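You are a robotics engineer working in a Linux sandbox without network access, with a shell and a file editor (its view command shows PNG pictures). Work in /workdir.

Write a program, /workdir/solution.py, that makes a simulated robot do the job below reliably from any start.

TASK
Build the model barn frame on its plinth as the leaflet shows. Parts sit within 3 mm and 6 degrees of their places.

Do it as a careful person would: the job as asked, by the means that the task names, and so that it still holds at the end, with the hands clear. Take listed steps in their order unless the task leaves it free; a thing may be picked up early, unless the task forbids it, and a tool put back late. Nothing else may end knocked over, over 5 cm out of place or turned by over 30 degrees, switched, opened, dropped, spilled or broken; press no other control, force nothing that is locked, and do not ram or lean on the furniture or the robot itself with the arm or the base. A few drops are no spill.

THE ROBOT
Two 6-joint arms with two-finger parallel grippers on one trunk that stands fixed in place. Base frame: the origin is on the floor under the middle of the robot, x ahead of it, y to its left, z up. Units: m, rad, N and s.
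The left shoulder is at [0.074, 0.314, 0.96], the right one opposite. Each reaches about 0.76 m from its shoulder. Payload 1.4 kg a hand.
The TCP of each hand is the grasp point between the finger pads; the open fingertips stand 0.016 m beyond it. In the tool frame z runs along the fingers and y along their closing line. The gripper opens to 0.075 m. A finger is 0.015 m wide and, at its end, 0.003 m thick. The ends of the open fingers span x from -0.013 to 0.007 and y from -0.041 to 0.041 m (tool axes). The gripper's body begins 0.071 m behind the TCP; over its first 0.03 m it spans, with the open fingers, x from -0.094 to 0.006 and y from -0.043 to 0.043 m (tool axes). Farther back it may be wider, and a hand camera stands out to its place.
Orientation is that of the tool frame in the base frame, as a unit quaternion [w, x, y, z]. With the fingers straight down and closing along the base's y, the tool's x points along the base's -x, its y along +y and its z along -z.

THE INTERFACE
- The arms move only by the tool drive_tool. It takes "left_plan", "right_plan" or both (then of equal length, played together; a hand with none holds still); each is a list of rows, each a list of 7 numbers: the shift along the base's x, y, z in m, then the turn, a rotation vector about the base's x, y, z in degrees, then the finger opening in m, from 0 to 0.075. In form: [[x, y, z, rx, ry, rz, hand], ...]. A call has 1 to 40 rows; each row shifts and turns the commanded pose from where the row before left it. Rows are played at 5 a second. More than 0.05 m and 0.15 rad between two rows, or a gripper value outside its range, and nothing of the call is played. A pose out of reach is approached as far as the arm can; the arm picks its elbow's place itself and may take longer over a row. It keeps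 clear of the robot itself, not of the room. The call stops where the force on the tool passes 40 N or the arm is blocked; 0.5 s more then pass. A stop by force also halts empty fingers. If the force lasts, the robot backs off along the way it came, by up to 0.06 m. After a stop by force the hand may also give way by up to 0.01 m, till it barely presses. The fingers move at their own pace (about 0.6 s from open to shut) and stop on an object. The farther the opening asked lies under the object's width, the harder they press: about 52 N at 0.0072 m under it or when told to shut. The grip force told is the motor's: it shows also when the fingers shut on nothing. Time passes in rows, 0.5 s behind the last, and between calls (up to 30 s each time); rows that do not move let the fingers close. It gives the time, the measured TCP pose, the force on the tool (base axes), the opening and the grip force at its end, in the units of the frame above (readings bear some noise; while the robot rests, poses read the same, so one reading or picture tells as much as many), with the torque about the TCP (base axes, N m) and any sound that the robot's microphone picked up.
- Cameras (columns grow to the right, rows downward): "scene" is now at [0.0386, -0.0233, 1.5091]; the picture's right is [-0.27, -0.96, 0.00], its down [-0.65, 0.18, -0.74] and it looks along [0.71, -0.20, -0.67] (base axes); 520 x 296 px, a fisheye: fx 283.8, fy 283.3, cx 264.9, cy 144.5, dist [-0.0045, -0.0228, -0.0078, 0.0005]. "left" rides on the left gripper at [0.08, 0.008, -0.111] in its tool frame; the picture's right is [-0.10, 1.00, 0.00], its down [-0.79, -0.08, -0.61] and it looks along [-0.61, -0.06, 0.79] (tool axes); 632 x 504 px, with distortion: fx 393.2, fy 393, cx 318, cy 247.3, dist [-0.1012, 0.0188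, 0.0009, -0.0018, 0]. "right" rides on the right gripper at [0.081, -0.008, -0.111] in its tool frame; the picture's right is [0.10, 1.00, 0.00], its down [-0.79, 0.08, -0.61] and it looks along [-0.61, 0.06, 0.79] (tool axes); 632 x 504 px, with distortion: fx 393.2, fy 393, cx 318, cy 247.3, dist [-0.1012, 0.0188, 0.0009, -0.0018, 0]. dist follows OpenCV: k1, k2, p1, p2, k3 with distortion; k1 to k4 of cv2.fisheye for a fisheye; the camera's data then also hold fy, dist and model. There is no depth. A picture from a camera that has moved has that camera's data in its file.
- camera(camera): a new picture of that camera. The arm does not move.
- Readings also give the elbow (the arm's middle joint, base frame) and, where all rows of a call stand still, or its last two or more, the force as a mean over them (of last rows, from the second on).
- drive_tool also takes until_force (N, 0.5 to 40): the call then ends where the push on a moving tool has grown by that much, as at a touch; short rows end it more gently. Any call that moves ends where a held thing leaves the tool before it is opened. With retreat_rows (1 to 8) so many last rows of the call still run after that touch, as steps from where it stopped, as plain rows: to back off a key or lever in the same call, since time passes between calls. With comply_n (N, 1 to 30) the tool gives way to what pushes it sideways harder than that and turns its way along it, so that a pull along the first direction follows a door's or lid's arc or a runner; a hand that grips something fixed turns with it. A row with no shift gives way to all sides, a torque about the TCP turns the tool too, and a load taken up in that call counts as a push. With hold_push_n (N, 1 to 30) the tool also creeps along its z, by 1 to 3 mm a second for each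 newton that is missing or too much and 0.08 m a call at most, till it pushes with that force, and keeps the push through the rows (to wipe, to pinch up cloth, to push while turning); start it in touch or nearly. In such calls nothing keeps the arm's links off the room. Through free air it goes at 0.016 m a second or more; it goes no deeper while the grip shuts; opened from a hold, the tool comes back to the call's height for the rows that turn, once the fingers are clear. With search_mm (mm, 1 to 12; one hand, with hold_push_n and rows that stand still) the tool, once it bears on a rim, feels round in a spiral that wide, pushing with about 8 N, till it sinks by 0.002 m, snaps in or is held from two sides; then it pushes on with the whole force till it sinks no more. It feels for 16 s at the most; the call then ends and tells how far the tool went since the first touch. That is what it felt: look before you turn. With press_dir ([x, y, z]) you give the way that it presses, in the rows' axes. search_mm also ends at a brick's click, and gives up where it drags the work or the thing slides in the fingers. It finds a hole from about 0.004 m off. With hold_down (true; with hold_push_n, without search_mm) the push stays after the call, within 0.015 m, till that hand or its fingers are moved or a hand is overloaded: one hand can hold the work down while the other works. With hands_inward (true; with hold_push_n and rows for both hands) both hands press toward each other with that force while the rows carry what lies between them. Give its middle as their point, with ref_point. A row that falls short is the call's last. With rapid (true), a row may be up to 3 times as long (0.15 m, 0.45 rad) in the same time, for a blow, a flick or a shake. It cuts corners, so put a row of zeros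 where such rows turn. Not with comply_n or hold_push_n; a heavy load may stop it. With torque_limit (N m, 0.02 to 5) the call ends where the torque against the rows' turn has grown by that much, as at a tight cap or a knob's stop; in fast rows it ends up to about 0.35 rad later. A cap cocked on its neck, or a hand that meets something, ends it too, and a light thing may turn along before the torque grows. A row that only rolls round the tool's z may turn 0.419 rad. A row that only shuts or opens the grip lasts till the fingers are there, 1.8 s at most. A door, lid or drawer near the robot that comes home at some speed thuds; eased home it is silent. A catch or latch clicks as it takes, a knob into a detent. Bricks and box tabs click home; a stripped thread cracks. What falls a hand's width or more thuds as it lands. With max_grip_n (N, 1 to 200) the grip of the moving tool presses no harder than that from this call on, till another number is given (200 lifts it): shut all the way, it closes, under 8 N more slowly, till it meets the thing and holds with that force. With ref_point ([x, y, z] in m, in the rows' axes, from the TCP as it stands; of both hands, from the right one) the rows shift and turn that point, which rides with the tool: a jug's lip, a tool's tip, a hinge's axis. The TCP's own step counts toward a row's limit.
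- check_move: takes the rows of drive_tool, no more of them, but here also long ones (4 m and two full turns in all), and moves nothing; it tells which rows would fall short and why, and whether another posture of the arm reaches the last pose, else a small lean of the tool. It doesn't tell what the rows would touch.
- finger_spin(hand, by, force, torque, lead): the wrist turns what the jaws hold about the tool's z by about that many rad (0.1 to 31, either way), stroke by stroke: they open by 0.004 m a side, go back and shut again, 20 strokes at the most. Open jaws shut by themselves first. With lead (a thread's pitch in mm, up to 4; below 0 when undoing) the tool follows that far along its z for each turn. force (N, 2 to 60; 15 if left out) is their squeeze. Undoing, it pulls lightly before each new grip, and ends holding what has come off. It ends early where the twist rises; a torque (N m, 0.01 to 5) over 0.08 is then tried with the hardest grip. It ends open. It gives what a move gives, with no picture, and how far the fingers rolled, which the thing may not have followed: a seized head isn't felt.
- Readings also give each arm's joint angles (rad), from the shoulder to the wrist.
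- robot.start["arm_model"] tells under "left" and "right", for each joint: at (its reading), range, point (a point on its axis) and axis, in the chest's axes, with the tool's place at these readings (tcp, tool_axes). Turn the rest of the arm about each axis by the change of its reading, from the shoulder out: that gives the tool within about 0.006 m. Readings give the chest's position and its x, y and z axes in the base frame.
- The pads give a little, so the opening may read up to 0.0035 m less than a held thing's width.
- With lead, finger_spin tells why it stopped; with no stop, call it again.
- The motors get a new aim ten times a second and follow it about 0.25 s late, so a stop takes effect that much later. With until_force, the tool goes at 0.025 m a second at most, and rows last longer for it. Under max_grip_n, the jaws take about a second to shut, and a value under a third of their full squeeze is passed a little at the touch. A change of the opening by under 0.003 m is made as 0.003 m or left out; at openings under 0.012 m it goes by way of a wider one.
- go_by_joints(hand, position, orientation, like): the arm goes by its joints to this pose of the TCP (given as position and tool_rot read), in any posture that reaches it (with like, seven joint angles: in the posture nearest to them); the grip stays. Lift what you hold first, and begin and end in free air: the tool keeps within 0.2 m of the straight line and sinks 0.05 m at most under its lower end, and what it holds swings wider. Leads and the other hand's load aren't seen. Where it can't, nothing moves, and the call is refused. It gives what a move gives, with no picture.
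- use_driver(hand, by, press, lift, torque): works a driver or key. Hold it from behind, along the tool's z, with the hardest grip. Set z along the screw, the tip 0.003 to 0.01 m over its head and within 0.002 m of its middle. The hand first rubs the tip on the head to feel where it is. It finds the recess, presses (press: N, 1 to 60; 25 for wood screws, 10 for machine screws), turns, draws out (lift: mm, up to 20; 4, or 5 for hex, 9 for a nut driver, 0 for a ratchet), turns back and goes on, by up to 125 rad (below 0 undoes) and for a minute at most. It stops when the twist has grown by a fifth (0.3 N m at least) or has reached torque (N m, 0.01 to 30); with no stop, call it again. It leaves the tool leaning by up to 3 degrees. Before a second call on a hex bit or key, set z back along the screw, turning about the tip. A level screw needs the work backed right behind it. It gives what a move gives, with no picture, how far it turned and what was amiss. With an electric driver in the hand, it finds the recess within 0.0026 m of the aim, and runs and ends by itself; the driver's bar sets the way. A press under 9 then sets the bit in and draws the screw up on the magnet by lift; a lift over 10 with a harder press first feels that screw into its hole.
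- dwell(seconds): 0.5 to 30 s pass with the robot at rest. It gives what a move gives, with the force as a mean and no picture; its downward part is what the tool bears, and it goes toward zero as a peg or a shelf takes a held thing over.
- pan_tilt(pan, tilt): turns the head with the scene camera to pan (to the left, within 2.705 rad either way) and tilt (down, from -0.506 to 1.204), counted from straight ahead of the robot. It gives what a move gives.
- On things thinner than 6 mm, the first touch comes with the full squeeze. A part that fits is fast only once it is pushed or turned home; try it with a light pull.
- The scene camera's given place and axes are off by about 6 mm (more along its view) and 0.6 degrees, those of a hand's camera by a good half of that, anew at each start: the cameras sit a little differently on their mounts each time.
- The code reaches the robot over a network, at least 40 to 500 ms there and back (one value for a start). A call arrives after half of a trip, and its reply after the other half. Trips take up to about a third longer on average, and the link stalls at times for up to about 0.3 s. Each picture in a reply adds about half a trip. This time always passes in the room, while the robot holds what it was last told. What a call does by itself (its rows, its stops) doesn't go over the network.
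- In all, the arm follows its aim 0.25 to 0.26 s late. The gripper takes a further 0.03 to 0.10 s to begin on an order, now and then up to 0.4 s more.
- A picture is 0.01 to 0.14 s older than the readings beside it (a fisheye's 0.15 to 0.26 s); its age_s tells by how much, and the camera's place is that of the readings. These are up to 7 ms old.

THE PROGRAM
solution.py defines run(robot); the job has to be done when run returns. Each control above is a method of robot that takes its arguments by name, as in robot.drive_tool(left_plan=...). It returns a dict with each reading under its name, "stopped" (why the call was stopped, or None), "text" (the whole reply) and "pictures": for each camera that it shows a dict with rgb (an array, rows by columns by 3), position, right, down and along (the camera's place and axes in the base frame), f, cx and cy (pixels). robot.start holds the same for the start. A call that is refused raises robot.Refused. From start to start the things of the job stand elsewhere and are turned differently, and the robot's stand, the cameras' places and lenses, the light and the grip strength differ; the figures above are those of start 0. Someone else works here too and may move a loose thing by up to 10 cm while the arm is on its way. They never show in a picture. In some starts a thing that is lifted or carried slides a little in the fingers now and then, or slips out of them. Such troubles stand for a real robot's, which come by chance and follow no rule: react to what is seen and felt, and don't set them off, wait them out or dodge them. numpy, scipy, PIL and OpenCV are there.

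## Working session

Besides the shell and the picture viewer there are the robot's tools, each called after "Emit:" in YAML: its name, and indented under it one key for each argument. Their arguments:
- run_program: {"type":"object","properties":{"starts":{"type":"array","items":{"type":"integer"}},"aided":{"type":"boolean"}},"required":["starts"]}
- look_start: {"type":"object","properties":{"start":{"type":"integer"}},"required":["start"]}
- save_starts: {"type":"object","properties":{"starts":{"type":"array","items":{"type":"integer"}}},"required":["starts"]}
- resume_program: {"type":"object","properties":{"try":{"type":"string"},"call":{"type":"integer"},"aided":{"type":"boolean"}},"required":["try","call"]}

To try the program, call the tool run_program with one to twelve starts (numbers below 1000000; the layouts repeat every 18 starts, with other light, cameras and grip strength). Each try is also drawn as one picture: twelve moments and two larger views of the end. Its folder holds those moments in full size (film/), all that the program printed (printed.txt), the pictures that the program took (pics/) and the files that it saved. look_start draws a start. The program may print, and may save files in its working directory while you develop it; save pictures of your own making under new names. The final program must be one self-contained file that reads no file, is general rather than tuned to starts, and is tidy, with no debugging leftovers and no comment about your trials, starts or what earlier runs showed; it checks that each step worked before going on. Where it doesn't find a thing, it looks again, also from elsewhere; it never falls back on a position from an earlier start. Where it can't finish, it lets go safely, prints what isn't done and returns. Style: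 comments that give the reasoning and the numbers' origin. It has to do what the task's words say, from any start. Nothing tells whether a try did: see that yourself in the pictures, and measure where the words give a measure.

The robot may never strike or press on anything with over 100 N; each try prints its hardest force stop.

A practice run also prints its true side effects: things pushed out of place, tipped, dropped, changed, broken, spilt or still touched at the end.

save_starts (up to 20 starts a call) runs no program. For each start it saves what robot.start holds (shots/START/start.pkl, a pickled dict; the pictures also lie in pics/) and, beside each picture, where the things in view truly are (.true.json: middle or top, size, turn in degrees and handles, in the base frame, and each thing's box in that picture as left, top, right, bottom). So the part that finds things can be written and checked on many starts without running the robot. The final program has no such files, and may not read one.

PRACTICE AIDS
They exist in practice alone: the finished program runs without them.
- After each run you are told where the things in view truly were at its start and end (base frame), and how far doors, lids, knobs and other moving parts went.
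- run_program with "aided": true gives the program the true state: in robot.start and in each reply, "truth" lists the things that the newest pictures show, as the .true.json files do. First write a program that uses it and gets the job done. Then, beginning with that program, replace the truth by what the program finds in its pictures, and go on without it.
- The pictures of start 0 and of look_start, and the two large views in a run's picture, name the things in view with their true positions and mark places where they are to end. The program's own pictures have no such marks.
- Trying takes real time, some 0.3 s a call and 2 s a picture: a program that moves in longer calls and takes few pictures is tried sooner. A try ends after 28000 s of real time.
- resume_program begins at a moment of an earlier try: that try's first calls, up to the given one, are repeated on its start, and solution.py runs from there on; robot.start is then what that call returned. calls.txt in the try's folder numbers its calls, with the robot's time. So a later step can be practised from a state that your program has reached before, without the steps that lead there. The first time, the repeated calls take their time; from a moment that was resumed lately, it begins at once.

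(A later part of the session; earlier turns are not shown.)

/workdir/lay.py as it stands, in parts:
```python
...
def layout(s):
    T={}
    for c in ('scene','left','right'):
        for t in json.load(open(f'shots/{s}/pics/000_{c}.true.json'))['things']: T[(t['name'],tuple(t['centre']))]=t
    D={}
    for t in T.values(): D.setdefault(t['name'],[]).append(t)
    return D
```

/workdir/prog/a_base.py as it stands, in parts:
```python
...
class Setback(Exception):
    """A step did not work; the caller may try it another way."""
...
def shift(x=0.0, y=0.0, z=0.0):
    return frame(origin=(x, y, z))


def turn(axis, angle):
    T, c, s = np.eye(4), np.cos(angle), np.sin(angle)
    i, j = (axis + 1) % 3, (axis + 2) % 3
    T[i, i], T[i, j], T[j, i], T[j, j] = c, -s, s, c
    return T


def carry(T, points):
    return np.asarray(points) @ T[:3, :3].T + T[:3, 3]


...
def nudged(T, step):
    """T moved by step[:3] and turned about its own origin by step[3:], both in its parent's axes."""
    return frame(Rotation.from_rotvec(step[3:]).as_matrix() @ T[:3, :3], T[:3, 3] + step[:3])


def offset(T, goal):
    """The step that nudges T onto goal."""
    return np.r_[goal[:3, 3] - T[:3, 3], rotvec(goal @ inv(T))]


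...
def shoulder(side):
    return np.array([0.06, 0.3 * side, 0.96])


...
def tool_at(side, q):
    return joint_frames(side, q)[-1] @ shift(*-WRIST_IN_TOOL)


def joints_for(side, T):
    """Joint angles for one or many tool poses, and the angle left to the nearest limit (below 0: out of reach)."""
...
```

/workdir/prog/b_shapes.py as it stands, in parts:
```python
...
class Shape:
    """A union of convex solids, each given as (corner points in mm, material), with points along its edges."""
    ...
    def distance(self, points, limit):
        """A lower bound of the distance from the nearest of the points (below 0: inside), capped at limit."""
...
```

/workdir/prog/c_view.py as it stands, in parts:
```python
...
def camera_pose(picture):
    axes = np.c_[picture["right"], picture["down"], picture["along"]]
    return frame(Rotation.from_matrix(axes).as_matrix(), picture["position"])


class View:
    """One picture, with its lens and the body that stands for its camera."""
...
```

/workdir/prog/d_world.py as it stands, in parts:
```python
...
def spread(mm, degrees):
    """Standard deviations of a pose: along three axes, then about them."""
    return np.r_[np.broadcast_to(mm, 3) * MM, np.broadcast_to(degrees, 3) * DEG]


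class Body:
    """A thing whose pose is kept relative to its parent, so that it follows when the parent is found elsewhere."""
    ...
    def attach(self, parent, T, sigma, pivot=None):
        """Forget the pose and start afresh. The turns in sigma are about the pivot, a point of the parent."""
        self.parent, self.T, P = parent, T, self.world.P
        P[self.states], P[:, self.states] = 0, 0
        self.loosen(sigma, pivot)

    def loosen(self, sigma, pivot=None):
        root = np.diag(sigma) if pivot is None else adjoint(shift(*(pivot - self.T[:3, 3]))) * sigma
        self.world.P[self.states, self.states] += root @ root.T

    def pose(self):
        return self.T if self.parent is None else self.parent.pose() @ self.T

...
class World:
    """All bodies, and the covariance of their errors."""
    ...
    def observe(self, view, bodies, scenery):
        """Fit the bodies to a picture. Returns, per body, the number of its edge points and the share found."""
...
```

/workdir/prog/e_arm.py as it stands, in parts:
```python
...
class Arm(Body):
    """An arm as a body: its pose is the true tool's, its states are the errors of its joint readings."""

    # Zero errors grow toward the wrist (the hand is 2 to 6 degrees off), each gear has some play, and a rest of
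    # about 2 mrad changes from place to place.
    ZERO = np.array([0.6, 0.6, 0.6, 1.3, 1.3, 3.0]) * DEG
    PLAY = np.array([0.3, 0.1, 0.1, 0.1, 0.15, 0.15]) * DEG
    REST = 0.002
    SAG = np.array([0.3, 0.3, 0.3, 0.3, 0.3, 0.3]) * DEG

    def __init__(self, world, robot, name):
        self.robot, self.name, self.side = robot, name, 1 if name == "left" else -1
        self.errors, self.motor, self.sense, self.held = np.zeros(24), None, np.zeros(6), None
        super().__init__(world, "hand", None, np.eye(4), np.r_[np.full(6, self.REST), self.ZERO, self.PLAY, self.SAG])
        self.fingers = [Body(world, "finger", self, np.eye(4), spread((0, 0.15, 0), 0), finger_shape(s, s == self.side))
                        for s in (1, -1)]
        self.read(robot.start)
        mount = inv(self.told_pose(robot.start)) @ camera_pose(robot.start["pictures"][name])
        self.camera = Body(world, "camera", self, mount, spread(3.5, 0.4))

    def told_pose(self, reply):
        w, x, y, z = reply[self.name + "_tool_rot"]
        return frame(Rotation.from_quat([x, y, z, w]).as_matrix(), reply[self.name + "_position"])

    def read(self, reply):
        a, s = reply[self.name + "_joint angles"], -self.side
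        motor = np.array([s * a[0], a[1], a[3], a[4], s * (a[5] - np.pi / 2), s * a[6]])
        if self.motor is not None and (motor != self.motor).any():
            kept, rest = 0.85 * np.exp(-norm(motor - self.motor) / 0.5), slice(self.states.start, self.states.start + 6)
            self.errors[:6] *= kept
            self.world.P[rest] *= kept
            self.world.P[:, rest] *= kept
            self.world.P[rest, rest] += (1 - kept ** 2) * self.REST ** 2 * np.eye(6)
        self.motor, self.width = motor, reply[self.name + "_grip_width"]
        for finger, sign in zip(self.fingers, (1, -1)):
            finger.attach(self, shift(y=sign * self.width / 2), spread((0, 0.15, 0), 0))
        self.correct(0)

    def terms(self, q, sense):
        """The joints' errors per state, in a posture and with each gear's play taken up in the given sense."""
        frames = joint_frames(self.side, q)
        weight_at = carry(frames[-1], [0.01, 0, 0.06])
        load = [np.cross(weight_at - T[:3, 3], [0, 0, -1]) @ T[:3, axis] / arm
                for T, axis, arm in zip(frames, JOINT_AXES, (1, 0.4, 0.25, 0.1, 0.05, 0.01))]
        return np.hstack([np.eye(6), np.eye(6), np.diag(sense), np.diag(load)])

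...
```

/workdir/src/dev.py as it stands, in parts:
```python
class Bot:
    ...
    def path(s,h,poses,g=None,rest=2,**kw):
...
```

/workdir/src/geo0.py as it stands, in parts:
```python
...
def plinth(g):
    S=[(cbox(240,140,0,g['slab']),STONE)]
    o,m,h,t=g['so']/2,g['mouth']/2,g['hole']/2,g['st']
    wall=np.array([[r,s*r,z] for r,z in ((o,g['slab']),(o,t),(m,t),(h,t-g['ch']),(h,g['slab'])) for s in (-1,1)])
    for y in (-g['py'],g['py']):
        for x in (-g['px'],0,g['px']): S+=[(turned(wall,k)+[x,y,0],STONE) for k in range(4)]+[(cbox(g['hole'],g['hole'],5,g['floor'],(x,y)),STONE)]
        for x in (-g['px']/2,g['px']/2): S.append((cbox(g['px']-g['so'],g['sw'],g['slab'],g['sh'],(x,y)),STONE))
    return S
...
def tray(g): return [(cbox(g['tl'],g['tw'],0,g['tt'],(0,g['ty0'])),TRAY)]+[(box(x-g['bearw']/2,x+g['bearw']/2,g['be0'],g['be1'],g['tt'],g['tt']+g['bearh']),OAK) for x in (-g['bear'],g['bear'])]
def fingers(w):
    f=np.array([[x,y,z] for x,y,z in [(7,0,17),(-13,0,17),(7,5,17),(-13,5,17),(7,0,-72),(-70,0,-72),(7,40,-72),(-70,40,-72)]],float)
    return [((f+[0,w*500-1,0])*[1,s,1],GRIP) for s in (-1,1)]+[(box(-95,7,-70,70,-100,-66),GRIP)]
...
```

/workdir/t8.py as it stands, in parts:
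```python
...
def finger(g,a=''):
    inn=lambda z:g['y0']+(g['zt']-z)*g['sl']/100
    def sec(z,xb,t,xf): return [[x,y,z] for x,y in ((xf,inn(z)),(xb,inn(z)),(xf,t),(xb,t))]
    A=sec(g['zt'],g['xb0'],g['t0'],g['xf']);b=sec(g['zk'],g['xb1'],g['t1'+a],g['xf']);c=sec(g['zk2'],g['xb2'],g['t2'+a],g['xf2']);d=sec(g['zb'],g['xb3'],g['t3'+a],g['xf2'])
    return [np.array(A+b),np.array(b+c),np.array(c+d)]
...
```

```bash
cd /workdir; cat dv.py u1.py lay.py; cat src/dev.py; cat src/e4.py | head -80; ls shots/9 shots/9/pics; cat shots/9/pics/*scene.true.json | head -60
```

```text
import os
os.environ['OMP_NUM_THREADS']=os.environ['OPENBLAS_NUM_THREADS']='1'
import glob,pickle,json,time,sys,types
exec(''.join(open(f).read() for f in sorted(glob.glob('/workdir/prog/[a-y]_*.py'))))
np.set_printoptions(suppress=True,linewidth=170,precision=2)
def draw(view,edges,sc=2,gam=.7,crop=None,flip=True):
    im=cv2.resize(((view.rgb[...,::-1]/255.)**gam*255).astype(np.uint8),None,fx=sc,fy=sc,interpolation=cv2.INTER_CUBIC)
    if edges is not None and len(edges.owner):
        w=edges.measure(.8)[1]
        for p,k in zip(view.pixels(edges.points()),w):
            x,y=np.round((p+.5)*sc-.5).astype(int); im[max(y-1,0):y+1,max(x-1,0):x+1]=(255,80,0) if k>.3 else (0,0,255)
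    if not view.fisheye and flip: im=im[::-1,::-1]
    if crop is not None: im=im[int(crop[1]*sc):int(crop[3]*sc),int(crop[0]*sc):int(crop[2]*sc)]
    return np.ascontiguousarray(im)
def sheet(ims,cols,f='tmp/a.png',width=1900):
    H=max(i.shape[0] for i in ims); W=max(i.shape[1] for i in ims); ims=[np.pad(i,((0,H-i.shape[0]),(0,W-i.shape[1]),(0,0))) for i in ims]
    while len(ims)%cols: ims.append(ims[0]*0)
    im=np.vstack([np.hstack(ims[i:i+cols]) for i in range(0,len(ims),cols)]); k=min(1,width/im.shape[1],2000/im.shape[0])
    cv2.imwrite(f,cv2.resize(im,None,fx=k,fy=k,interpolation=cv2.INTER_AREA))
exec(open('dv.py').read())
from lay import layout
def truthworld(w,D,err=1.):
    table=Body(w,'table',None,shift(z=.74),spread((0,0,2),0),Shape([(box((200,750),(-600,650),(-20,0)),MAT)]))
    P=lambda t,z,a=0:shift(*t['centre'][:2],z)@turn(Z,(t['yaw']+a)*DEG)
    flat=spread((err,err,0),(0,0,err*.5)); on=spread((.5,.5,.1),(.1,.1,.4)); out=[]
    out.append(Body(w,'plinth',table,P(D['barn plinth'][0],0),flat))
    t=min(D['roof truss'],key=lambda t:t['centre'][0]); rack=Body(w,'rack',table,P(t,0,90),flat); out.append(rack)
    out+=[Body(w,'post',rack,shift(x*MM,y*MM,.008),on) for x,y in HOLDERS]+[Body(w,'truss',rack,shift(x*MM,0,.008)@turn(Z,np.pi/2),on) for x in RAILS]
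    t=max(D['wall plate'],key=lambda t:t['centre'][1]); tray=Body(w,'tray',table,P(t,0)@shift(y=-.1115),flat); out.append(tray)
    for n,k in (('wall plate','plate'),('roof purlin','purlin'),('ridge beam','ridge'),('roof lantern','lantern')):
        for t in D[n]:
            if t['tilt']<10: out.append(Body(w,k,tray,inv(tray.T)@P(t,t['foot_top_z'][0]-.74),on))
    return table,out
def rep(res): return ' '.join('%s:%d/%.2f'%(b.kind[:4],n,s) for b,(n,s) in res.items() if n>30)
if __name__=='__main__':
    st=pickle.load(open('shots/9/start.pkl','rb')); robot=types.SimpleNamespace(start=st)
    w=World(); A={h:Arm(w,robot,h) for h in ('left','right')}; table,things=truthworld(w,layout(9),8)
    L=[l for l in pickle.load(open('runs/005_start9/log.pkl','rb')) if l['kind']=='pic']
    ims=[]
    exec(open('src/kin.py').read(),K:={})
    for i,l in enumerate([dict(h=h,r=st,pic=st['pictures'][h]) for h in A]+L):
        a=A[l['h']]
        if 'cmd' in l: a.sense=np.tanh((K['ik'](l['h'],*l['cmd'])[0]-K['joints'](l['r'],l['h']))/.005)
        a.read(l['r']); v=View(l['pic'],a.camera); T=a.pose(); t=time.time()
        res=w.observe(v,things+a.fingers,[table,a]); print(i,l['h'],'%.2fs'%(time.time()-t),offset(T,a.pose())*1000,rep(res)[:90])
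        if i in (0,1,2,20): ims.append(draw(v,w.edges))
    for a in A.values(): print(np.degrees(a.errors[6:]).reshape(3,6),a.camera.T[:3,3]*1000)
    print(table.T[2,3],things[0].T[:3,3]*1000)
    sheet(ims,2)
import json,numpy as np
def layout(s):
    T={}
    for c in ('scene','left','right'):
        for t in json.load(open(f'shots/{s}/pics/000_{c}.true.json'))['things']: T[(t['name'],tuple(t['centre']))]=t
    D={}
    for t in T.values(): D.setdefault(t['name'],[]).append(t)
    return D
class Bot:
    def __init__(s,robot):
        s.robot=robot; s.r=robot.start; s.log=[]
        s.cmd={h:(np.array(s.r[h+'_position']),q2R(s.r[h+'_tool_rot'])) for h in BASE}
        s.g={h:s.r[h+'_grip_width'] for h in BASE}; s.truth=robot.start.get('truth')
    def pose(s,h): return np.array(s.r[h+'_position']),q2R(s.r[h+'_tool_rot'])
    def path(s,h,poses,g=None,rest=2,**kw):
        g=min(0.075,s.g[h] if g is None else g); s.g[h]=g
        rows=[]; p0,R0=s.cmd[h]
        for p,R in poses:
            rows.append([float(x) for x in list(p-p0)+list(np.degrees(rv(R@R0.T)))+[g]]); p0,R0=p,R
        rows+=[[0]*6+[g]]*rest
        for i in range(0,len(rows),40):
            s.r=r=s.robot.drive_tool(**{h+'_plan':rows[i:i+40]},**kw)
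            bad=[(k,v) for k,v in r.items() if 'reach' in k]
            if bad or r['stopped']: print('!!',h,r['stopped'],bad,r['text'][-400:] if r['stopped'] else ''); s.cmd[h]=s.pose(h); break
        else: s.cmd[h]=(p0,R0)
        s.log.append(dict(kind='move',h=h,cmd=s.cmd[h],r=r))
        return r
    def line(s,h,p,R,g=None,step=0.03,**kw):
        p0,R0=s.cmd[h]; p=np.array(p,float); w=rv(R@R0.T)
        n=int(max(np.linalg.norm(p-p0)/step,np.linalg.norm(w)/0.1))+1
        return s.path(h,[(p0+(p-p0)*k/n,ev(w*k/n)@R0) for k in range(1,n+1)],g,**kw)
    def jmove(s,h,p,R,g=None,**kw):
        q0,_=ik(h,*s.cmd[h]); q1,m=ik(h,np.array(p,float),R)
        if m<0.02: print('unreachable',h,np.round(p,3),q1.round(2),m); return None
        n=int(np.abs(q1-q0).sum()/0.1)+1
        return s.path(h,[fk(h,q0+(q1-q0)*k/n) for k in range(1,n+1)],g,**kw)
    def pic(s,h,tag=''):
        r=s.robot.camera(camera=h); s.truth=r.get('truth'); s.log.append(dict(kind='pic',h=h,r=s.r,pic=r['pictures'][h],truth=s.truth,tag=tag,cmd=s.cmd.get(h))); return r['pictures'][h]
    def lookpose(s,tgt,dist,pitch,yaw=0,row=110,roll=0):
        R=rot('z',yaw)@rot('y',-pitch)@DOWN@rot('z',roll)
        al=np.array([-0.61,0,0.79]); dn=np.array([-0.79,0,-0.61])
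        v=al+dn*(row-247)/393; v/=np.linalg.norm(v)
        return np.array(tgt)-R@(np.array([0.08,0,-0.111])+dist*v),R
    def look(s,h,*a,**k):
        if s.jmove(h,*s.lookpose(*a,**k)): s.pic(h)
    def thing(s,name,i=0): return [t for t in s.truth if t['name']==name][i]
    def save(s): pickle.dump(s.log,open('log.pkl','wb'))
def run(robot):
    b=Bot(robot); h='right'; rng=np.random.default_rng(0); out=[]
    b.jmove('left',[0.28,0.45,0.98],DOWN)
    p=np.array([0.40,-0.05,0.93]); R=rot('z',75)@rot('y',-25)@DOWN
    b.jmove(h,p,R); q0=ik(h,p,R)[0]
    def go(qs,tag,rest=0):
        b.path(h,[fk(h,q0+q) for q in qs],rest=rest,rapid=tag[0]=='d'); out.append((tag,qs[-1],ik(h,*b.pose(h))[0]-q0,joints(b.r,h)-q0,b.r['time_s'],b.r[h+'_force']))
    one=np.ones(6)
    for k in list(range(0,25))+list(range(25,-25,-1))+list(range(-25,1)): go([one*k*0.002],'stair')
    for n in (3,6,14):
        for rep in range(6):
            t=rng.normal(size=6)*0.004
            go([t-one*0.02,t-one*0.04,t-one*0.06],'back',1); go([t-one*0.06*(1-k/n) for k in range(1,n+1)],'ramp%d'%n,0); go([t],'wait',3)
    for amp,n,per in ((0.025,12,2),(0.025,24,2),(0.035,24,4),(0.035,36,4)):
        for rep in range(6):
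            t=rng.normal(size=6)*0.01
            go([t+one*np.array([.4,1,.6,.6,.8,.7])*amp*(1-k/n)*np.cos(2*np.pi*k/per) for k in range(0,n+1)],'dith%d_%d'%(n,per),1)
    pickle.dump(out,open('out.pkl','wb'))
shots/9:
pics
start.pkl

shots/9/pics:
000_left.json
000_left.png
000_left.true.json
000_right.json
000_right.png
000_right.true.json
000_scene.json
000_scene.png
000_scene.true.json
{"time_s": 0.0, "things": [{"name": "barn plinth", "centre": [0.477, 0.015, 0.755], "size": [0.24, 0.14, 0.03], "yaw": -91.0, "tilt": 0, "foot_top_z": [0.74, 0.77], "box": [158, 73, 245, 137]}, {"name": "barn post", "centre": [0.331, 0.309, 0.805], "size": [0.014, 0.014, 0.115], "yaw": -90.0, "tilt": 0, "foot_top_z": [0.748, 0.863], "box": [100, 167, 121, 182]}, {"name": "barn post", "centre": [0.331, 0.254, 0.805], "size": [0.014, 0.014, 0.115], "yaw": -90.0, "tilt": 0, "foot_top_z": [0.748, 0.863], "box": [118, 160, 138, 175]}, {"name": "barn post", "centre": [0.331, 0.199, 0.805], "size": [0.014, 0.014, 0.115], "yaw": -90.0, "tilt": 0, "foot_top_z": [0.748, 0.863], "box": [136, 153, 155, 170]}, {"name": "barn post", "centre": [0.379, 0.309, 0.805], "size": [0.014, 0.014, 0.115], "yaw": -90.0, "tilt": 0, "foot_top_z": [0.748, 0.863], "box": [98, 152, 119, 167]}, {"name": "barn post", "centre": [0.379, 0.254, 0.805], "size": [0.014, 0.014, 0.115], "yaw": -90.0, "tilt": 0, "foot_top_z": [0.748, 0.863], "box": [115, 144, 134, 161]}, {"name": "barn post", "centre": [0.379, 0.199, 0.805], "size": [0.014, 0.014, 0.115], "yaw": -90.0, "tilt": 0, "foot_top_z": [0.748, 0.863], "box": [133, 137, 151, 155]}, {"name": "wall plate", "centre": [0.44, -0.164, 0.762], "size": [0.224, 0.014, 0.01], "yaw": 0.0, "tilt": 0, "foot_top_z": [0.757, 0.767], "box": [252, 79, 277, 125]}, {"name": "wall plate",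 "centre": [0.44, -0.208, 0.762], "size": [0.224, 0.014, 0.01], "yaw": 0.0, "tilt": 0, "foot_top_z": [0.757, 0.767], "box": [268, 78, 291, 119]}, {"name": "roof truss", "centre": [0.443, 0.254, 0.782], "size": [0.136, 0.014, 0.069], "yaw": -90.0, "tilt": 0, "foot_top_z": [0.748, 0.817], "box": [110, 127, 150, 150]}, {"name": "roof truss", "centre": [0.498, 0.254, 0.782], "size": [0.136, 0.014, 0.069], "yaw": -90.0, "tilt": 0, "foot_top_z": [0.748, 0.817], "box": [108, 111, 147, 135]}, {"name": "roof truss", "centre": [0.553, 0.254, 0.782], "size": [0.136, 0.014, 0.069], "yaw": -90.0, "tilt": 0, "foot_top_z": [0.748, 0.817], "box": [106, 95, 145, 120]}, {"name": "roof purlin", "centre": [0.44, -0.25, 0.765], "size": [0.232, 0.01, 0.016], "yaw": 0.0, "tilt": 0, "foot_top_z": [0.757, 0.773], "box": [287, 82, 305, 115]}, {"name": "roof purlin", "centre": [0.44, -0.29, 0.765], "size": [0.232, 0.01, 0.016], "yaw": 0.0, "tilt": 0, "foot_top_z": [0.757, 0.773], "box": [283, 50, 317, 112]}, {"name": "ridge beam", "centre": [0.44, -0.331, 0.768], "size": [0.232, 0.012, 0.022], "yaw": 0.0, "tilt": 0, "foot_top_z": [0.757, 0.779], "box": [293, 45, 331, 107]}, {"name": "roof lantern", "centre": [0.431, -0.382, 0.772], "size": [0.03, 0.03, 0.049], "yaw": 124.0, "tilt": 0, "foot_top_z": [0.748, 0.797], "box": [320, 64, 334, 80]}]}
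```

View /workdir/start0/pics/000_scene.png

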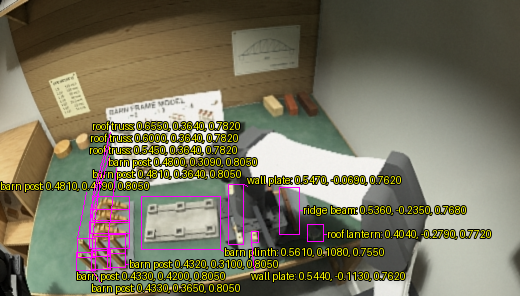

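```bash
cd /workdir; cat > u2.py <<'E'
exec(open('dv.py').read())
st=pickle.load(open('shots/9/start.pkl','rb')); robot=types.SimpleNamespace(start=st)
w=World(); A={h:Arm(w,robot,h) for h in ('left','right')}
L=[l for l in pickle.load(open('runs/005_start9/log.pkl','rb')) if l['kind']=='pic']
for l in L[::3]:
    a=A[l['h']]; a.read(l['r']); T=a.told_pose(l['r'])
    print(l['h'],(joints_for(a.side,T)[0]-a.motor)*1e3, offset(T@a.camera.T,camera_pose(l['pic']))*1e3)
print(l['r'].keys()); print(l['r']['text']); print({k:v for k,v in l['pic'].items() if k!='rgb'}); print(l['truth'][0])
print(st['right_joint angles'],st['right_position'],st['right_tool_rot'])
E
python3 u2.py; cat runs/009_start9/calls.txt | head -5; ls runs/009_start9
```

```text
right [-0.09  0.64 -0.47  0.19  1.02  2.06] [ 0.19 -0.43 -0.36  2.27  0.64  0.2 ]
right [ 0.29  0.79 -0.04  1.3  -0.74  2.05] [-0.04  0.02  0.11  0.41 -0.64  0.52]
right [ 1.15  1.89 -1.56  2.46  0.95 -0.43] [-0.6  -0.15 -0.57  0.29 -0.26 -1.78]
right [-0.88 -0.92  1.17 -0.94  0.49 -0.56] [-0.59  0.23 -0.29  0.55 -0.22 -1.2 ]
right [-0.08  0.99 -1.63 -0.18  1.16  1.45] [-0.39 -0.21 -0.29  1.38  0.02 -0.47]
right [ 0.41 -1.28  2.81 -2.75  0.04 -0.58] [ 0.48 -0.49 -0.27  1.73  2.35 -0.8 ]
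left [-1.36  0.79 -1.25  0.72 -1.74 -1.05] [-0.4   0.1  -0.03 -2.43 -0.72 -1.9 ]
left [-0.44 -0.26  0.59 -0.95 -0.64  0.42] [-0.21  0.19  0.13 -2.92  1.13 -1.55]
left [-0.38 -0.58 -0.4   0.01  0.04  0.19] [-0.22  0.07  0.18  0.15 -1.24 -2.26]
left [-0.52  0.98 -0.56 -0.08 -0.03 -1.56] [-0.39 -0.16  0.11 -0.29 -0.26 -2.02]
left [-0.39 -0.49 -1.18 -0.34  0.37 -1.52] [ 0.09  0.47 -0.24 -3.04  0.81 -3.81]
dict_keys(['stopped', 'text', 'time_s', 'left_position', 'left_tool_rot', 'left_force', 'left_mean force', 'left_torque', 'left_grip_width', 'left_gripper_force', 'left_joint angles', 'left_elbow', 'right_position', 'right_tool_rot', 'right_force', 'right_mean force', 'right_torque', 'right_grip_width', 'right_gripper_force', 'right_joint angles', 'right_elbow', "left joints allow a turn about the tool's z of", 'chest position', 'chest axes', 'head pan, tilt', 'truth', 'pictures'])
time_s: 291.0
left_position: [0.4396, 0.0397, 0.8748]
left_tool_rot: [0.028, 0.475, 0.879, -0.004]
left_force: [4.4, -3.4, 1.6]
left_mean force: [4.3, -3.77, 1.72]
left_torque: [0.06, -0.01, 0.06]
left_grip_width: 0.0749
left_gripper_force: 0.0
left_joint angles: [0.634, 0.955, 0.0, 0.84, 1.292, 1.571, -0.358]
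left_elbow: [0.25, 0.1608, 1.113]
right_position: [0.3025, -0.4003, 0.9787]
right_tool_rot: [-0.002, -0.007, 1.0, 0.004]
right_force: [1.6, -0.9, -0.3]
right_mean force: [1.43, -0.37, 0.21]
right_torque: [0.03, -0.05, 0.03]
right_grip_width: 0.0749
right_gripper_force: 0.1
right_joint angles: [-0.337, 0.122, 0.0, 1.702, 1.323, 1.566, -0.353]
right_elbow: [0.1089, -0.3169, 1.222]
left joints allow a turn about the tool's z of: [1.745, -2.443]
chest position: [-0.0, 0.0001, 0.9601]
chest axes: [[1.0, 0.0, 0.0], [0.0, 1.0, 0.0], [0.0, 0.0, 1.0]]
head pan, tilt: [-0.375, 1.201]
{'position': array([0.4 , 0.12, 0.98]), 'right': array([0.89, 0.46, 0.02]), 'down': array([ 0.34, -0.68,  0.65]), 'along': array([ 0.32, -0.57, -0.76]), 'f': 393.2, 'cx': 318.0, 'cy': 247.3, 'fy': 393.0, 'dist': array([-0.1 ,  0.02,  0.  , -0.  ,  0.  ]), 'model': 'radial', 'age_s': 0.052}
{'name': 'barn plinth', 'centre': [0.477, 0.015, 0.755], 'size': [0.24, 0.14, 0.03], 'yaw': -91.0, 'tilt': 0, 'foot_top_z': [0.74, 0.77]}
[0.539, 0.264, 0.0, 1.607, 1.269, 1.557, 0.529] [0.3076, -0.1234, 0.9596] [-0.003, -0.004, 1.0, 0.006]
1 1.8 s drive_tool
2 7.4 s drive_tool
3 8.2 s drive_tool
4 9.0 s drive_tool
5 9.8 s drive_tool
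calls.txt
film
film.png
out.pkl
pics
printed.txt
solution.py
```

```bash
cd /workdir; python3 - <<'E'
import re
s=open('prog/e_arm.py').read()
s=s.replace('''    SAG = np.array([0.3, 0.3, 0.3, 0.3, 0.3, 0.3]) * DEG
''','''    SAG = np.array([0.3, 0.3, 0.3, 0.3, 0.3, 0.3]) * DEG
    # Friction keeps a sliding joint this far behind its aim, when it turns backward and forward. Small steps stick
    # and slip, but a steady ramp ends within about 1 mrad of this lag, which is learned anew from every move.
    LAG = np.array([[-7, -25, -12, -14, -16, -13], [7, 19, 12, 11, 13, 13]]) * 1e-3
''')
s=s.replace('''        self.read(robot.start)
        mount''','''        self.lag, self.way, self.opening = self.LAG.copy(), np.zeros(6), 0.075
        self.anchor(robot.start)
        mount''')
s+='''
    def solids(self, T, width, load=None):
        """The shapes of the hand with its tool at T, and of a load given as (shape, pose in the tool's frame)."""
        pieces = [(finger.shape, shift(y=sign * width / 2)) for finger, sign in zip(self.fingers, (1, -1))]
        pieces += [(self.shape, np.eye(4)), (self.camera.shape, self.camera.T)] + ([load] if load else [])
        return [(shape, T @ place) for shape, place in pieces]

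    def joints(self, T):
        q, margin = joints_for(self.side, T)
        if margin < 0.01:
            raise Setback("the pose is out of reach")
        return q

    def anchor(self, reply):
        """At the start and after a stop, the robot counts its rows from where the arm is."""
        self.read(reply)
        self.aim, self.way = self.motor, np.zeros(6)

    def send(self, aims, rest=2, **options):
        """Play one row for each of the joints' aims, and some rows of rest."""
        poses = [tool_at(self.side, q) for q in [self.aim, *aims]]
        steps = [offset(a, b) for a, b in zip(poses, poses[1:])] + [np.zeros(6)] * rest
        rows = [[*map(float, np.r_[step[:3], step[3:] / DEG]), float(self.opening)] for step in steps]
        for first in range(0, len(rows), 40):
            reply = self.robot.drive_tool(**{self.name + "_plan": rows[first:first + 40]}, **options)
            if reply["stopped"] or any("reach" in key for key in reply):
                self.anchor(reply)
                raise Setback(f"the {self.name} arm stopped: {reply['stopped'] or 'out of reach'}")
        self.aim = [self.aim, *aims][-1]
        self.sense = np.tanh((self.aim - self.motors(reply)) / 0.005)
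        self.read(reply)

    def move(self, path, rate, learn=0.0):
        """Take the true arm through the postures in path, no joint faster than rate (rad a row)."""
        def aim_for(posture):
            return posture - self.terms(posture, self.way) @ self.errors + self.lag[(self.way > 0) * 1, range(6)] * abs(self.way)

        aims, q = [self.aim], self.q
        for goal in path:
            # A joint that reverses has its friction taken up first, so that all joints set off together.
            way = np.where(np.abs(goal - q) > 0.004, np.sign(goal - q), self.way)
            if (way != self.way).any():
                self.way = way
                aims.append(aim_for(q))
            start, end = aims[-1], aim_for(goal)
            step = offset(tool_at(self.side, start), tool_at(self.side, end))
            count = int(max(np.abs(end - start).max() / rate, norm(step[:3]) / 0.03, np.abs(end - start).sum() / 0.14)) + 1
            aims += list(np.linspace(start, end, count + 1)[1:])
            slid, q = np.abs(goal - q) > 0.015, goal
        self.send(aims[1:])
        self.lag[(self.way > 0) * 1, range(6)] += learn * slid * np.clip(q - self.q, -0.02, 0.02)

    def line(self, goal, rate=0.015):
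        """Move the tool straight to goal, in pieces of 20 mm, over which the joints' arcs are straight enough."""
        start = self.pose()
        step = offset(start, goal)
        count = int(norm(step[:3]) / 0.02) + 1
        self.move([self.joints(nudged(start, step * (k + 1) / count)) for k in range(count)], rate)

    def run_up(self, goal):
        """The posture from which to creep to goal: every joint gets 20 mrad of steady sliding at least, and in the
        sense in which it will go on when the tool is lowered further."""
        q = self.joints(goal)
        down = q - self.joints(shift(z=0.012) @ goal)
        return q - np.where(np.abs(down) > 0.003, np.sign(down), self.side) * np.maximum(np.abs(down), 0.02)

    def creep(self, goal):
        """Reach goal to about half a millimetre, from 12 mm above."""
        start, end = self.run_up(goal), self.joints(goal)
        if np.abs(start - self.q).max() > 0.008:
            self.move([start], 0.03, learn=0.2)
        self.move([end], np.abs(end - start).max() / 5.5, learn=0.7)

    def grip(self, opening, force=20):
        self.opening = opening
        self.send([], rest=5, max_grip_n=force)
'''
s=s.replace('''    def read(self, reply):
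        a, s = reply[self.name + "_joint angles"], -self.side
        motor = np.array([s * a[0], a[1], a[3], a[4], s * (a[5] - np.pi / 2), s * a[6]])
''','''    def motors(self, reply):
        a, s = reply[self.name + "_joint angles"], -self.side
        return np.array([s * a[0], a[1], a[3], a[4], s * (a[5] - np.pi / 2), s * a[6]])

    def read(self, reply):
        motor = self.motors(reply)
''')
open('prog/e_arm.py','w').write(s)
E
cat > prog/f_plan.py <<'E'
# ---------------------------------------------------------------------------------------------- grips and paths

def clearance(movers, obstacles, limit):
    """The least distance between two lists of (shape, pose), capped at limit."""
    for b, Tb in obstacles:
        centre = carry(Tb, b.middle)
        for a, Ta in movers:
            if norm(carry(Ta, a.middle) - centre) < a.radius + b.radius + limit:
                T = inv(Tb) @ Ta
                limit = a.distance(carry(inv(T), b.outline), b.distance(carry(T, a.outline), limit))
                if limit < 0:
                    return limit
    return limit


class Grip:
    """A way to hold a part: the tool's pose in the part's frame and the width between the fingers."""

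    # The fingers taper, so they pinch near their ends.
    PINCH = shift(-1.5 * MM, 0, 9 * MM)

    def __init__(self, point, quarter, pitch, width):
        self.width, self.opening = width * MM, (width + 16) * MM
        self.T = shift(*np.array(point) * MM) @ turn(Z, quarter * np.pi / 2) @ turn(Y, -pitch * DEG) @ FINGERS_DOWN @ inv(self.PINCH)


def grips(kind):
    """Posts are held near the top. Beams are held 30 mm past the middle, clear of the middle truss and with their
    own middle in view. A truss is held by its cheeks, which shows the camera its face, the lantern by its eaves."""
    pitches = range(-60, 61, 10)
    if kind == "post":
        return [Grip((0, 0, 80), k, p, 14) for k in range(4) for p in pitches]
    if kind == "truss":
        return [Grip((0, 0, 60.5 + 7.2 * np.cos(p * DEG) + (6.8 if p > 0 else 3.3) * abs(np.sin(p * DEG))), k, p, 24)
                for k in (1, 3) for p in pitches]
    if kind == "lantern":
        return [Grip((0, 0, 33), k, p, 30) for k in range(4) for p in pitches]
    height, width = {"plate": (6, 14), "purlin": (9, 10), "ridge": (13, 12)}[kind]
    return [Grip((30 * (1 - k), 0, height), k, p, width) for k in (0, 2) for p in pitches]


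GRIPS = {kind: grips(kind) for kind in ("post", "plate", "truss", "purlin", "ridge", "lantern")}


def twins(kind):
    """The turns that leave a part looking the same."""
    return [turn(Z, k * np.pi / 2) for k in (range(4) if kind == "post" else (0, 2))]


def effort(side, tools):
    """How awkward tool poses are, with the 35 mm above them that the approach needs; infinite if out of reach."""
    margin = np.minimum(joints_for(side, tools)[1], joints_for(side, shift(z=0.035) @ tools)[1] + 0.03)
    lean = np.arccos(np.clip(-tools[..., 2, 2], -1, 1))
    return np.where(margin > 0.07, 0.08 / np.maximum(margin, 0.07) + (lean / (40 * DEG)) ** 2, np.inf)


def route(arm, goal, obstacles, load):
    """Postures that lead to goal. The path is straight in the joints; where that passes too near something,
    the shoulder lifts the whole arm at either end. It keeps 20 mm clear, less only close to its ends."""
    ends = np.array([tool_at(arm.side, q)[:3, 3] for q in (arm.q, goal)])
    width = max(arm.width, arm.opening)

    def free(a, b):
        length = norm(tool_at(arm.side, a)[:3, 3] - tool_at(arm.side, b)[:3, 3]) + 0.15 * np.abs(a - b)[3:].sum()
        for q in np.linspace(a, b, int(length / 0.015) + 2)[1:]:
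            T = tool_at(arm.side, q)
            need = min(0.02, 0.001 + 0.2 * norm(ends - T[:3, 3], axis=1).min())
            if clearance(arm.solids(T, width, load), obstacles, need) < need:
                return False
        return True

    lift = np.eye(6)[1]
    starts, stops = ([q - h * lift for h in (0, 0.1, 0.2, 0.3, 0.45) if h == 0 or free(q, q - h * lift)] for q in (arm.q, goal))
    for a, b in sorted(itertools.product(starts, stops), key=lambda pair: -pair[0][1] - pair[1][1]):
        if free(a, b):
            return [a, b, goal]
    raise Setback("there is no free path")
E
cat > prog/j_job.py <<'E'
# ---------------------------------------------------------------------------------------------------- the job

def seat(kind, x, y, z, quarter=0):
    return kind, shift(x * MM, y * MM, z * MM) @ turn(Z, quarter * np.pi / 2)


# The leaflet's steps, as poses on the plinth. The heights add up from the sockets' floor.
STEPS = ([seat("post", x, y, 14) for x, y in SOCKETS], [seat("plate", 0, y, 110) for y in (-48, 48)],
         [seat("truss", x, 0, 120, 1) for x in (-96, 0, 96)], [seat("purlin", 0, y, 154) for y in (-38, 38)],
         [seat("ridge", 0, 0, 180)], [seat("lantern", 0, 0, 193)])
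# How far a part sinks from its first possible touch to its seat (mm).
DEPTH = {"post": 16, "plate": 19, "truss": 9, "purlin": 9, "ridge": 9, "lantern": 9}


def misfit(part, T, goal):
    """How far the part's corners lie from where they belong, and its offset, for the nearest of its twins."""
    corners = box(*zip(part.shape.low, part.shape.high))
    return min(((norm(carry(T, corners) - carry(goal @ twin, corners), axis=1).max(), goal @ twin)
                for twin in twins(part.kind)), key=lambda pair: pair[0])


class Job:
    def __init__(self, robot):
        self.robot, self.world = robot, World()
        self.arms = [Arm(self.world, robot, name) for name in ("left", "right")]
        self.head = Body(self.world, "camera", None, np.eye(4), spread(0, 0))
        self.things, self.parts = [], []

    # ---- seeing

    def look(self, arm):
        view = View(self.robot.camera(camera=arm.name)["pictures"][arm.name], arm.camera)
        other = self.arms[arm.side > 0]
        return self.world.observe(view, self.things + arm.fingers, [self.table, arm, other, *other.fingers])

    # ---- moving

    def obstacles(self, arm, but=None):
        other = self.arms[arm.side > 0]
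        return ([(body.shape, body.pose()) for body in [self.table, *self.things] if body is not but]
                + other.solids(other.pose(), other.width))

    def travel(self, arm, posture):
        other = self.arms[arm.side > 0]
        if not other.parked:
            self.park(other)
        load = arm.held and (arm.held.shape, arm.held.T)
        arm.parked = False
        arm.move(route(arm, posture, self.obstacles(arm, arm.held), load), 0.1, learn=0.2)

    def park(self, arm):
        arm.parked = True
        arm.move(route(arm, np.array([34 * arm.side, 6, 104, 71, 0, 34 * arm.side]) * DEG, self.obstacles(arm), None), 0.1, learn=0.2)

    # ---- planning

    def fits(self, arm, part, grip, T):
        """Whether the open hand has room round the part at T, and on its way down there."""
        obstacles = self.obstacles(arm, part) + [(part.shape, T)]
        return all(clearance(arm.solids(shift(z=z) @ T @ grip.T, grip.opening), obstacles, 2.5 * MM) >= 2.5 * MM
                   for z in (0, 0.015, 0.03))

    def plan(self, parts, goal):
        options = []
        for part, arm in itertools.product(parts, self.arms):
            tools = np.array([grip.T for grip in GRIPS[part.kind]])
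            for twin in twins(part.kind):
                cost = effort(arm.side, part.pose() @ tools) + effort(arm.side, goal @ twin @ tools)
                cost += 20 * norm(part.pose()[:2, 3] - shoulder(arm.side)[:2])
                options += [(c, arm, part, grip, twin) for c, grip in zip(cost, GRIPS[part.kind]) if c < np.inf]
        for _, arm, part, grip, twin in sorted(options, key=lambda option: option[0]):
            if self.fits(arm, part, grip, part.pose()) and self.fits(arm, part, grip, goal @ twin):
                return arm, part, grip, twin
        raise Setback(f"no hand can bring a {parts[0].kind} to its place")

    # ---- handling

    def above(self, arm, T, wanted):
        """T, raised by as much of the wanted height as the arm reaches."""
        for z in np.linspace(wanted, 0, 6):
            if joints_for(arm.side, shift(z=z) @ T)[1] > 0.04:
                break
        return shift(z=z) @ T

    def pick(self, arm, part, grip):
        def tool():
            return part.pose() @ grip.T

        top = carry(part.pose(), part.shape.outline)[:, 2].max()
        rise = max(top + 5 * MM - carry(tool(), [0, 0, 0.018])[2], 0.012)
        arm.opening = grip.opening
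        self.travel(arm, arm.joints(self.above(arm, tool(), rise + 0.04)))
        self.look(arm)
        for _ in range(3):
            arm.creep(self.above(arm, tool(), rise))
            self.look(arm)
            if norm(offset(arm.pose(), tool())[:2]) < 1.5 * MM:
                break
        arm.line(tool())
        self.look(arm)
        arm.grip(0)
        if abs(arm.width - grip.width) > 4 * MM:
            raise Setback(f"the grip missed the {part.kind}")
        # The fingers centre the part and square it to their faces.
        T = inv(arm.pose()) @ part.pose()
        ideal = inv(grip.T)
        step = offset(ideal, T)
        part.attach(arm, nudged(ideal, step * [1, 0, 1, 0, 1, 0]), spread((0.7, 0.2, 0.7), (1, 0.7, 0.7)), Grip.PINCH[:3, 3])
        arm.held = part
        arm.line(self.above(arm, arm.pose(), 0.035))
        self.look(arm)

    def put(self, arm, base, place):
        part = arm.held

        def tool(z=0.0):
            return shift(z=z) @ base.pose() @ place @ inv(part.T)

        def error(z):
            corners = box(*zip(part.shape.low, part.shape.high))
            return carry(part.pose(), corners) - carry(shift(z=z) @ base.pose() @ place, corners)

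        hover = (DEPTH[part.kind] + 5) * MM
        self.travel(arm, arm.joints(self.above(arm, tool(), hover + 0.03)))
        self.look(arm)
        for attempt in range(4):
            for _ in range(4):
                arm.creep(tool(hover))
                self.look(arm)
                if norm(error(hover)[::2, :2], axis=1).max() < 1 * MM:
                    break
            arm.line(tool(-3 * MM), 0.01)
            part.loosen(spread((0.5, 0.1, 0.5), (1, 1, 0.5)), Grip.PINCH[:3, 3])
            self.look(arm)
            if error(0)[::2, 2].mean() < 1.5 * MM:
                break
            arm.line(tool(hover))
        else:
            raise Setback(f"the {part.kind} does not go home")
        T = inv(base.pose()) @ part.pose()
        arm.grip(arm.width + 16 * MM)
        arm.held = None
        part.attach(base, nudged(place, offset(place, T) * [1, 1, 0, 0, 0, 1]), spread((0.7, 0.7, 0.5), 0.7))
        arm.line(self.above(arm, arm.pose(), 0.055))
        self.look(arm)

    def seated(self, part, place):
        return misfit(part, inv(self.plinth.pose()) @ part.pose(), place)[0] < 3 * MM

    def build(self):
        for step in STEPS:
            for kind, place in sorted(step, key=lambda s: -norm((self.plinth.pose() @ s[1])[:2, 3] - shoulder(1 if s[0] in ("post", "truss") else -1)[:2])):
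                free = [p for p in self.parts if p.kind == kind and p.parent is not self.plinth]
                arm, part, grip, twin = self.plan(free, self.plinth.pose() @ place)
                self.pick(arm, part, grip)
                self.put(arm, self.plinth, place @ twin)
        self.park(arm)


def run(robot):
    job = Job(robot)
    job.survey()
    job.build()
E
sed -i 's/self.lag, self.way, self.opening = self.LAG.copy(), np.zeros(6), 0.075/self.lag, self.opening, self.parked = self.LAG.copy(), 0.075, False/' prog/e_arm.py
python3 - <<'E'
import sys; sys.path.insert(0,'/workdir')
import os; os.chdir('/workdir')
from lay import layout
for s in range(18):
    D=layout(s); p=D['barn plinth'][0]; print(s,p['centre'][:2],p['yaw'],'truss',[t['centre'][:2] for t in D['roof truss']][-1],'plate',[t['centre'][:2] for t in D.get('wall plate',[])][:1],'ridge',[(t['centre'],t['yaw'],t['tilt']) for t in D.get('ridge beam',[])])
E
```

```text
0 [0.561, 0.108] -97.0 truss [0.655, 0.364] plate [[0.547, -0.069]] ridge [([0.536, -0.235, 0.768], -4.0, 0)]
1 [0.419, 0.022] -99.0 truss [0.5, 0.26] plate [[0.402, -0.168]] ridge [([0.41, -0.335, 0.768], 3.0, 0)]
2 [0.612, 0.113] -84.0 truss [0.666, 0.362] plate [[0.53, -0.066]] ridge [([0.52, -0.232, 0.768], -3.0, 0)]
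3 [0.559, 0.012] -76.0 truss [0.656, 0.26] plate [[0.54, -0.164]] ridge [([0.54, -0.331, 0.768], 0.0, 0)]
4 [0.481, 0.158] -86.0 truss [0.557, 0.414] plate [[0.446, -0.015]] ridge [([0.461, -0.181, 0.768], 5.0, 0)]
5 [0.508, 0.025] 147.0 truss [0.6, 0.26] plate [[0.49, -0.164]] ridge [([0.49, -0.331, 0.768], 0.0, 0)]
6 [0.573, -0.042] -92.0 truss [0.65, 0.21] plate [[0.54, -0.214]] ridge [([0.54, -0.381, 0.768], 0.0, 0)]
7 [0.61, 0.012] -89.0 truss [0.654, 0.248] plate [[0.547, -0.167]] ridge [([0.549, -0.334, 0.768], 1.0, 0)]
8 [0.474, 0.108] -81.0 truss [0.554, 0.372] plate [[0.41, -0.068]] ridge [([0.472, -0.258, 0.763], -18.0, 3)]
9 [0.477, 0.015] -91.0 truss [0.553, 0.254] plate [[0.44, -0.164]] ridge [([0.44, -0.331, 0.768], 0.0, 0)]
10 [0.592, 0.012] -105.0 truss [0.65, 0.26] plate [[0.54, -0.164]] ridge [([0.589, -0.352, 0.759], 180.0, 0)]
11 [0.487, 0.061] -83.0 truss [0.55, 0.31] plate [[0.44, -0.114]] ridge [([0.489, -0.312, 0.759], 22.0, 0)]
12 [0.515, 0.014] -94.0 truss [0.609, 0.274] plate [[0.484, -0.166]] ridge [([0.474, -0.333, 0.768], -3.0, 0)]
13 [0.471, 0.072] -91.0 truss [0.564, 0.301] plate [[0.44, -0.114]] ridge [([0.44, -0.281, 0.768], 0.0, 0)]
14 [0.471, 0.12] -84.0 truss [0.55, 0.36] plate [[0.44, -0.064]] ridge [([0.44, -0.231, 0.768], 0.0, 0)]
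15 [0.508, 0.06] 172.0 truss [0.607, 0.294] plate [[0.478, -0.115]] ridge [([0.494, -0.281, 0.768], 5.0, 0)]
16 [0.494, 0.166] -98.0 truss [0.55, 0.41] plate [[0.422, -0.011]] ridge [([0.436, -0.262, 0.751], 178.0, 0)]
17 [0.453, 0.13] 27.0 truss [0.554, 0.375] plate [[0.464, -0.062]] ridge [([0.502, -0.24, 0.764], 170.0, 2)]
```

```bash
cd /workdir; cat > prog/z_dev.py <<'E'
# ---- DEV
import pickle,sys,time,traceback,os
np.set_printoptions(suppress=True,linewidth=200,precision=1)
class Recorder:
    def __init__(s,robot): s.r=robot; s.start=robot.start; s.Refused=robot.Refused; s.log=[]; s.truth=robot.start.get('truth'); s.npic=0
    def __getattr__(s,name):
        def call(**kw):
            r=getattr(s.r,name)(**kw)
            e={k:v for k,v in r.items() if k!='pictures'}
            e['pictures']={c:{k:v for k,v in p.items() if k!='rgb'} for c,p in r.get('pictures',{}).items()}
            s.log.append((name,kw,e))
            if name=='camera': s.truth=r.get('truth'); s.npic+=1
            if r.get('stopped'): print('STOP',len(s.log),r['stopped'],r['text'][:300].replace('\n',' | '))
            if 'sound' in r['text'] or 'hear' in r['text']: print('SOUND',len(s.log),[l for l in r['text'].split('\n') if 'sound' in l or 'hear' in l])
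            return r
        return call
def rep(res): return ' '.join('%s:%d/%.2f'%(b.kind[:4],n,s) for b,(n,s) in res.items() if n>40)
_look=Job.look
def look(self,arm,*a,**k):
    f=sys._getframe(1); T=arm.pose(); Th=arm.held and arm.held.T
    res=_look(self,arm,*a,**k); L=f.f_locals; out='%3d %s %-5s d%s'%(len(self.robot.log),arm.name[0],f.f_code.co_name[:5],offset(T,arm.pose())[:3]*1e3)
    part=L.get('part')
    if part is not None:
        if arm.held and 'place' in L:
            g=L['base'].pose()@L['place']; e=offset(g,part.pose()); out+=' err%s%s'%(e[:3]*1e3,e[3:]/DEG)
        elif 'place' in L:
            e=offset(L['place'],inv(L['base'].pose())@part.pose()); out+=' SET%s%s'%(e[:3]*1e3,e[3:]/DEG)
        elif not arm.held and 'grip' in L:
            e=offset(part.pose()@L['grip'].T,arm.pose()); out+=' err%s%s'%(e[:3]*1e3,e[3:]/DEG)
        if Th is not None and arm.held: e=offset(Th,arm.held.T); out+=' slip%s%s'%(e[:3]*1e3,e[3:]/DEG)
        out+=' %s:%d/%.2f'%(part.kind,*res.get(part,(0,0)))
    low={b:v for b,v in res.items() if v[1]<.45}
    print(out,'low',rep(low) if part is not None else rep(res)); return res
Job.look=look
def survey(self):
    w=self.world; robot=self.robot; self.table=table=Body(w,'table',None,shift(z=.74),spread((0,0,2),0),Shape([(box((200,750),(-600,650),(-20,0)),MAT)],.02))
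    for a in self.arms: self.park(a)
    robot.pan_tilt(pan=0.0,tilt=1.05); robot.camera(camera='scene'); D={}
    for t in robot.truth: D.setdefault(t['name'],[]).append(t)
    P=lambda t,z,a=0:shift(*t['centre'][:2],z)@turn(Z,(t['yaw']+a)*DEG)
    flat=spread((3,3,0),(0,0,1.5)); on=spread((.8,.8,.1),(.1,.1,.6)); out=[]
    self.plinth=Body(w,'plinth',table,P(D['barn plinth'][0],0),flat)
    t=min(D['roof truss'],key=lambda t:t['centre'][0]); rack=Body(w,'rack',table,P(t,0,90),flat)
    out+=[Body(w,'post',rack,shift(x*MM,y*MM,.008),on) for x,y in HOLDERS]+[Body(w,'truss',rack,shift(x*MM,0,.008)@turn(Z,np.pi/2),on) for x in RAILS]
    t=max(D['wall plate'],key=lambda t:t['centre'][1]); tray=Body(w,'tray',table,P(t,0)@shift(y=-.1115),flat)
    for n,k in (('wall plate','plate'),('roof purlin','purlin'),('ridge beam','ridge'),('roof lantern','lantern')):
        for t in D[n]:
            if t['tilt']<10: out.append(Body(w,k,tray,inv(tray.T)@P(t,t['foot_top_z'][0]-.74),on))
    self.parts=out; self.things=[self.plinth,rack,tray]+out
Job.survey=survey
_run=run
def run(robot):
    r=Recorder(robot); t=time.process_time()
    try: _run(r)
    except Exception: traceback.print_exc(file=sys.stdout)
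    finally:
        print('cpu',time.process_time()-t,'calls',len(r.log),'pics',r.npic)
        if not os.environ.get('REPLAY'): pickle.dump((r.start,r.log),open('log.pkl','wb'))
E
cat > mk.sh <<'E'
#!/bin/bash
cd /workdir; cat prog/[a-y]_*.py > solution.py; [ "$1" = final ] || cat prog/z_dev.py >> solution.py; python3 -m py_compile solution.py
E
chmod +x mk.sh; ./mk.sh
```

```text
(no output)
```

Emit:
run_program:
  starts: [1]
  aided: true

```text
start 1: the program ran to its end; ended at 35 s after 14 calls; force stops 0; side effects: barn post is still touched; picture: runs/010_start1/film.png
truly, at the start (base frame, m): barn plinth middle [0.419, 0.022, 0.755], turned -99.0 degrees; barn post middle [0.278, 0.315, 0.805], turned -90.0 degrees; barn post middle [0.278, 0.26, 0.805], turned -90.0 degrees; barn post middle [0.278, 0.205, 0.805], turned -90.0 degrees; barn post middle [0.326, 0.315, 0.805], turned -90.0 degrees; barn post middle [0.326, 0.26, 0.805], turned -90.0 degrees; barn post middle [0.326, 0.205, 0.805], turned -90.0 degrees; wall plate middle [0.402, -0.168, 0.762], turned 3.0 degrees; wall plate middle [0.404, -0.212, 0.762], turned 3.0 degrees; roof truss middle [0.39, 0.26, 0.782], turned -90.0 degrees; roof truss middle [0.445, 0.26, 0.782], turned -90.0 degrees; roof truss middle [0.5, 0.26, 0.782], turned -90.0 degrees; roof purlin middle [0.406, -0.254, 0.765], turned 3.0 degrees; roof purlin middle [0.408, -0.294, 0.765], turned 3.0 degrees; ridge beam middle [0.41, -0.335, 0.768], turned 3.0 degrees; roof lantern middle [0.383, -0.393, 0.772], turned -163.0 degrees
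truly, at the end (base frame, m): barn plinth middle [0.419, 0.022, 0.755], turned -99.0 degrees; barn post middle [0.278, 0.315, 0.805], turned -90.0 degrees; barn post middle [0.276, 0.26, 0.841], turned -90.0 degrees; barn post middle [0.278, 0.205, 0.805], turned -90.0 degrees; barn post middle [0.326, 0.315, 0.805], turned -90.0 degrees; barn post middle [0.326, 0.26, 0.805], turned -90.0 degrees; barn post middle [0.326, 0.205, 0.805], turned -90.0 degrees; wall plate middle [0.402, -0.168, 0.762], turned 3.0 degrees; wall plate middle [0.404, -0.212, 0.762], turned 3.0 degrees; roof truss middle [0.39, 0.26, 0.782], turned -90.0 degrees; roof truss middle [0.445, 0.26, 0.782], turned -90.0 degrees; roof truss middle [0.5, 0.26, 0.782], turned -90.0 degrees; roof purlin middle [0.406, -0.254, 0.765], turned 3.0 degrees; roof purlin middle [0.408, -0.294, 0.765], turned 3.0 degrees; ridge beam middle [0.41, -0.335, 0.768], turned 3.0 degrees; roof lantern middle [0.383, -0.393, 0.772], turned -163.0 degrees
  6 l pick  d[1.3 1.1 0.1] err[ 2.5  2.  89.8][ 0.6 -1.9 -2.2] post:115/0.68 low 
  9 l pick  d[-0.  -1.2 -0.1] err[ 0.7 -0.8 46.5][ 0.1 -0.  -0.4] post:116/0.58 low 
 11 l pick  d[-0.3 -0.2  0.3] err[ 0.1  0.  -1.5][-0.1  0.1 -0.2] post:89/0.53 low 
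 14 l pick  d[ 0.2  0.3 -0.3] slip[ 0.2  1.  -0.4][-0.7  0.1  0.2] post:122/0.66 low 
Traceback (most recent call last):
  File "solution.py", line 1009, in run
    try: _run(r)
         ~~~~^^^
  File "solution.py", line 955, in run
    job.build()
    ~~~~~~~~~^^
  File "solution.py", line 948, in build
    self.put(arm, self.plinth, place @ twin)
    ~~~~~~~~^^^^^^^^^^^^^^^^^^^^^^^^^^^^^^^^
  File "solution.py", line 916, in put
    self.travel(arm, arm.joints(self.above(arm, tool(), hover + 0.03)))
    ~~~~~~~~~~~^^^^^^^^^^^^^^^^^^^^^^^^^^^^^^^^^^^^^^^^^^^^^^^^^^^^^^^^
  File "solution.py", line 841, in travel
    arm.move(route(arm, posture, self.obstacles(arm, arm.held), load), 0.1, learn=0.2)
             ~~~~~^^^^^^^^^^^^^^^^^^^^^^^^^^^^^^^^^^^^^^^^^^^^^^^^^^^
  File "solution.py", line 792, in route
    raise Setback("there is no free path")
<run_path>.Setback: there is no free path
cpu 1.725267909 calls 14 pics 5
```

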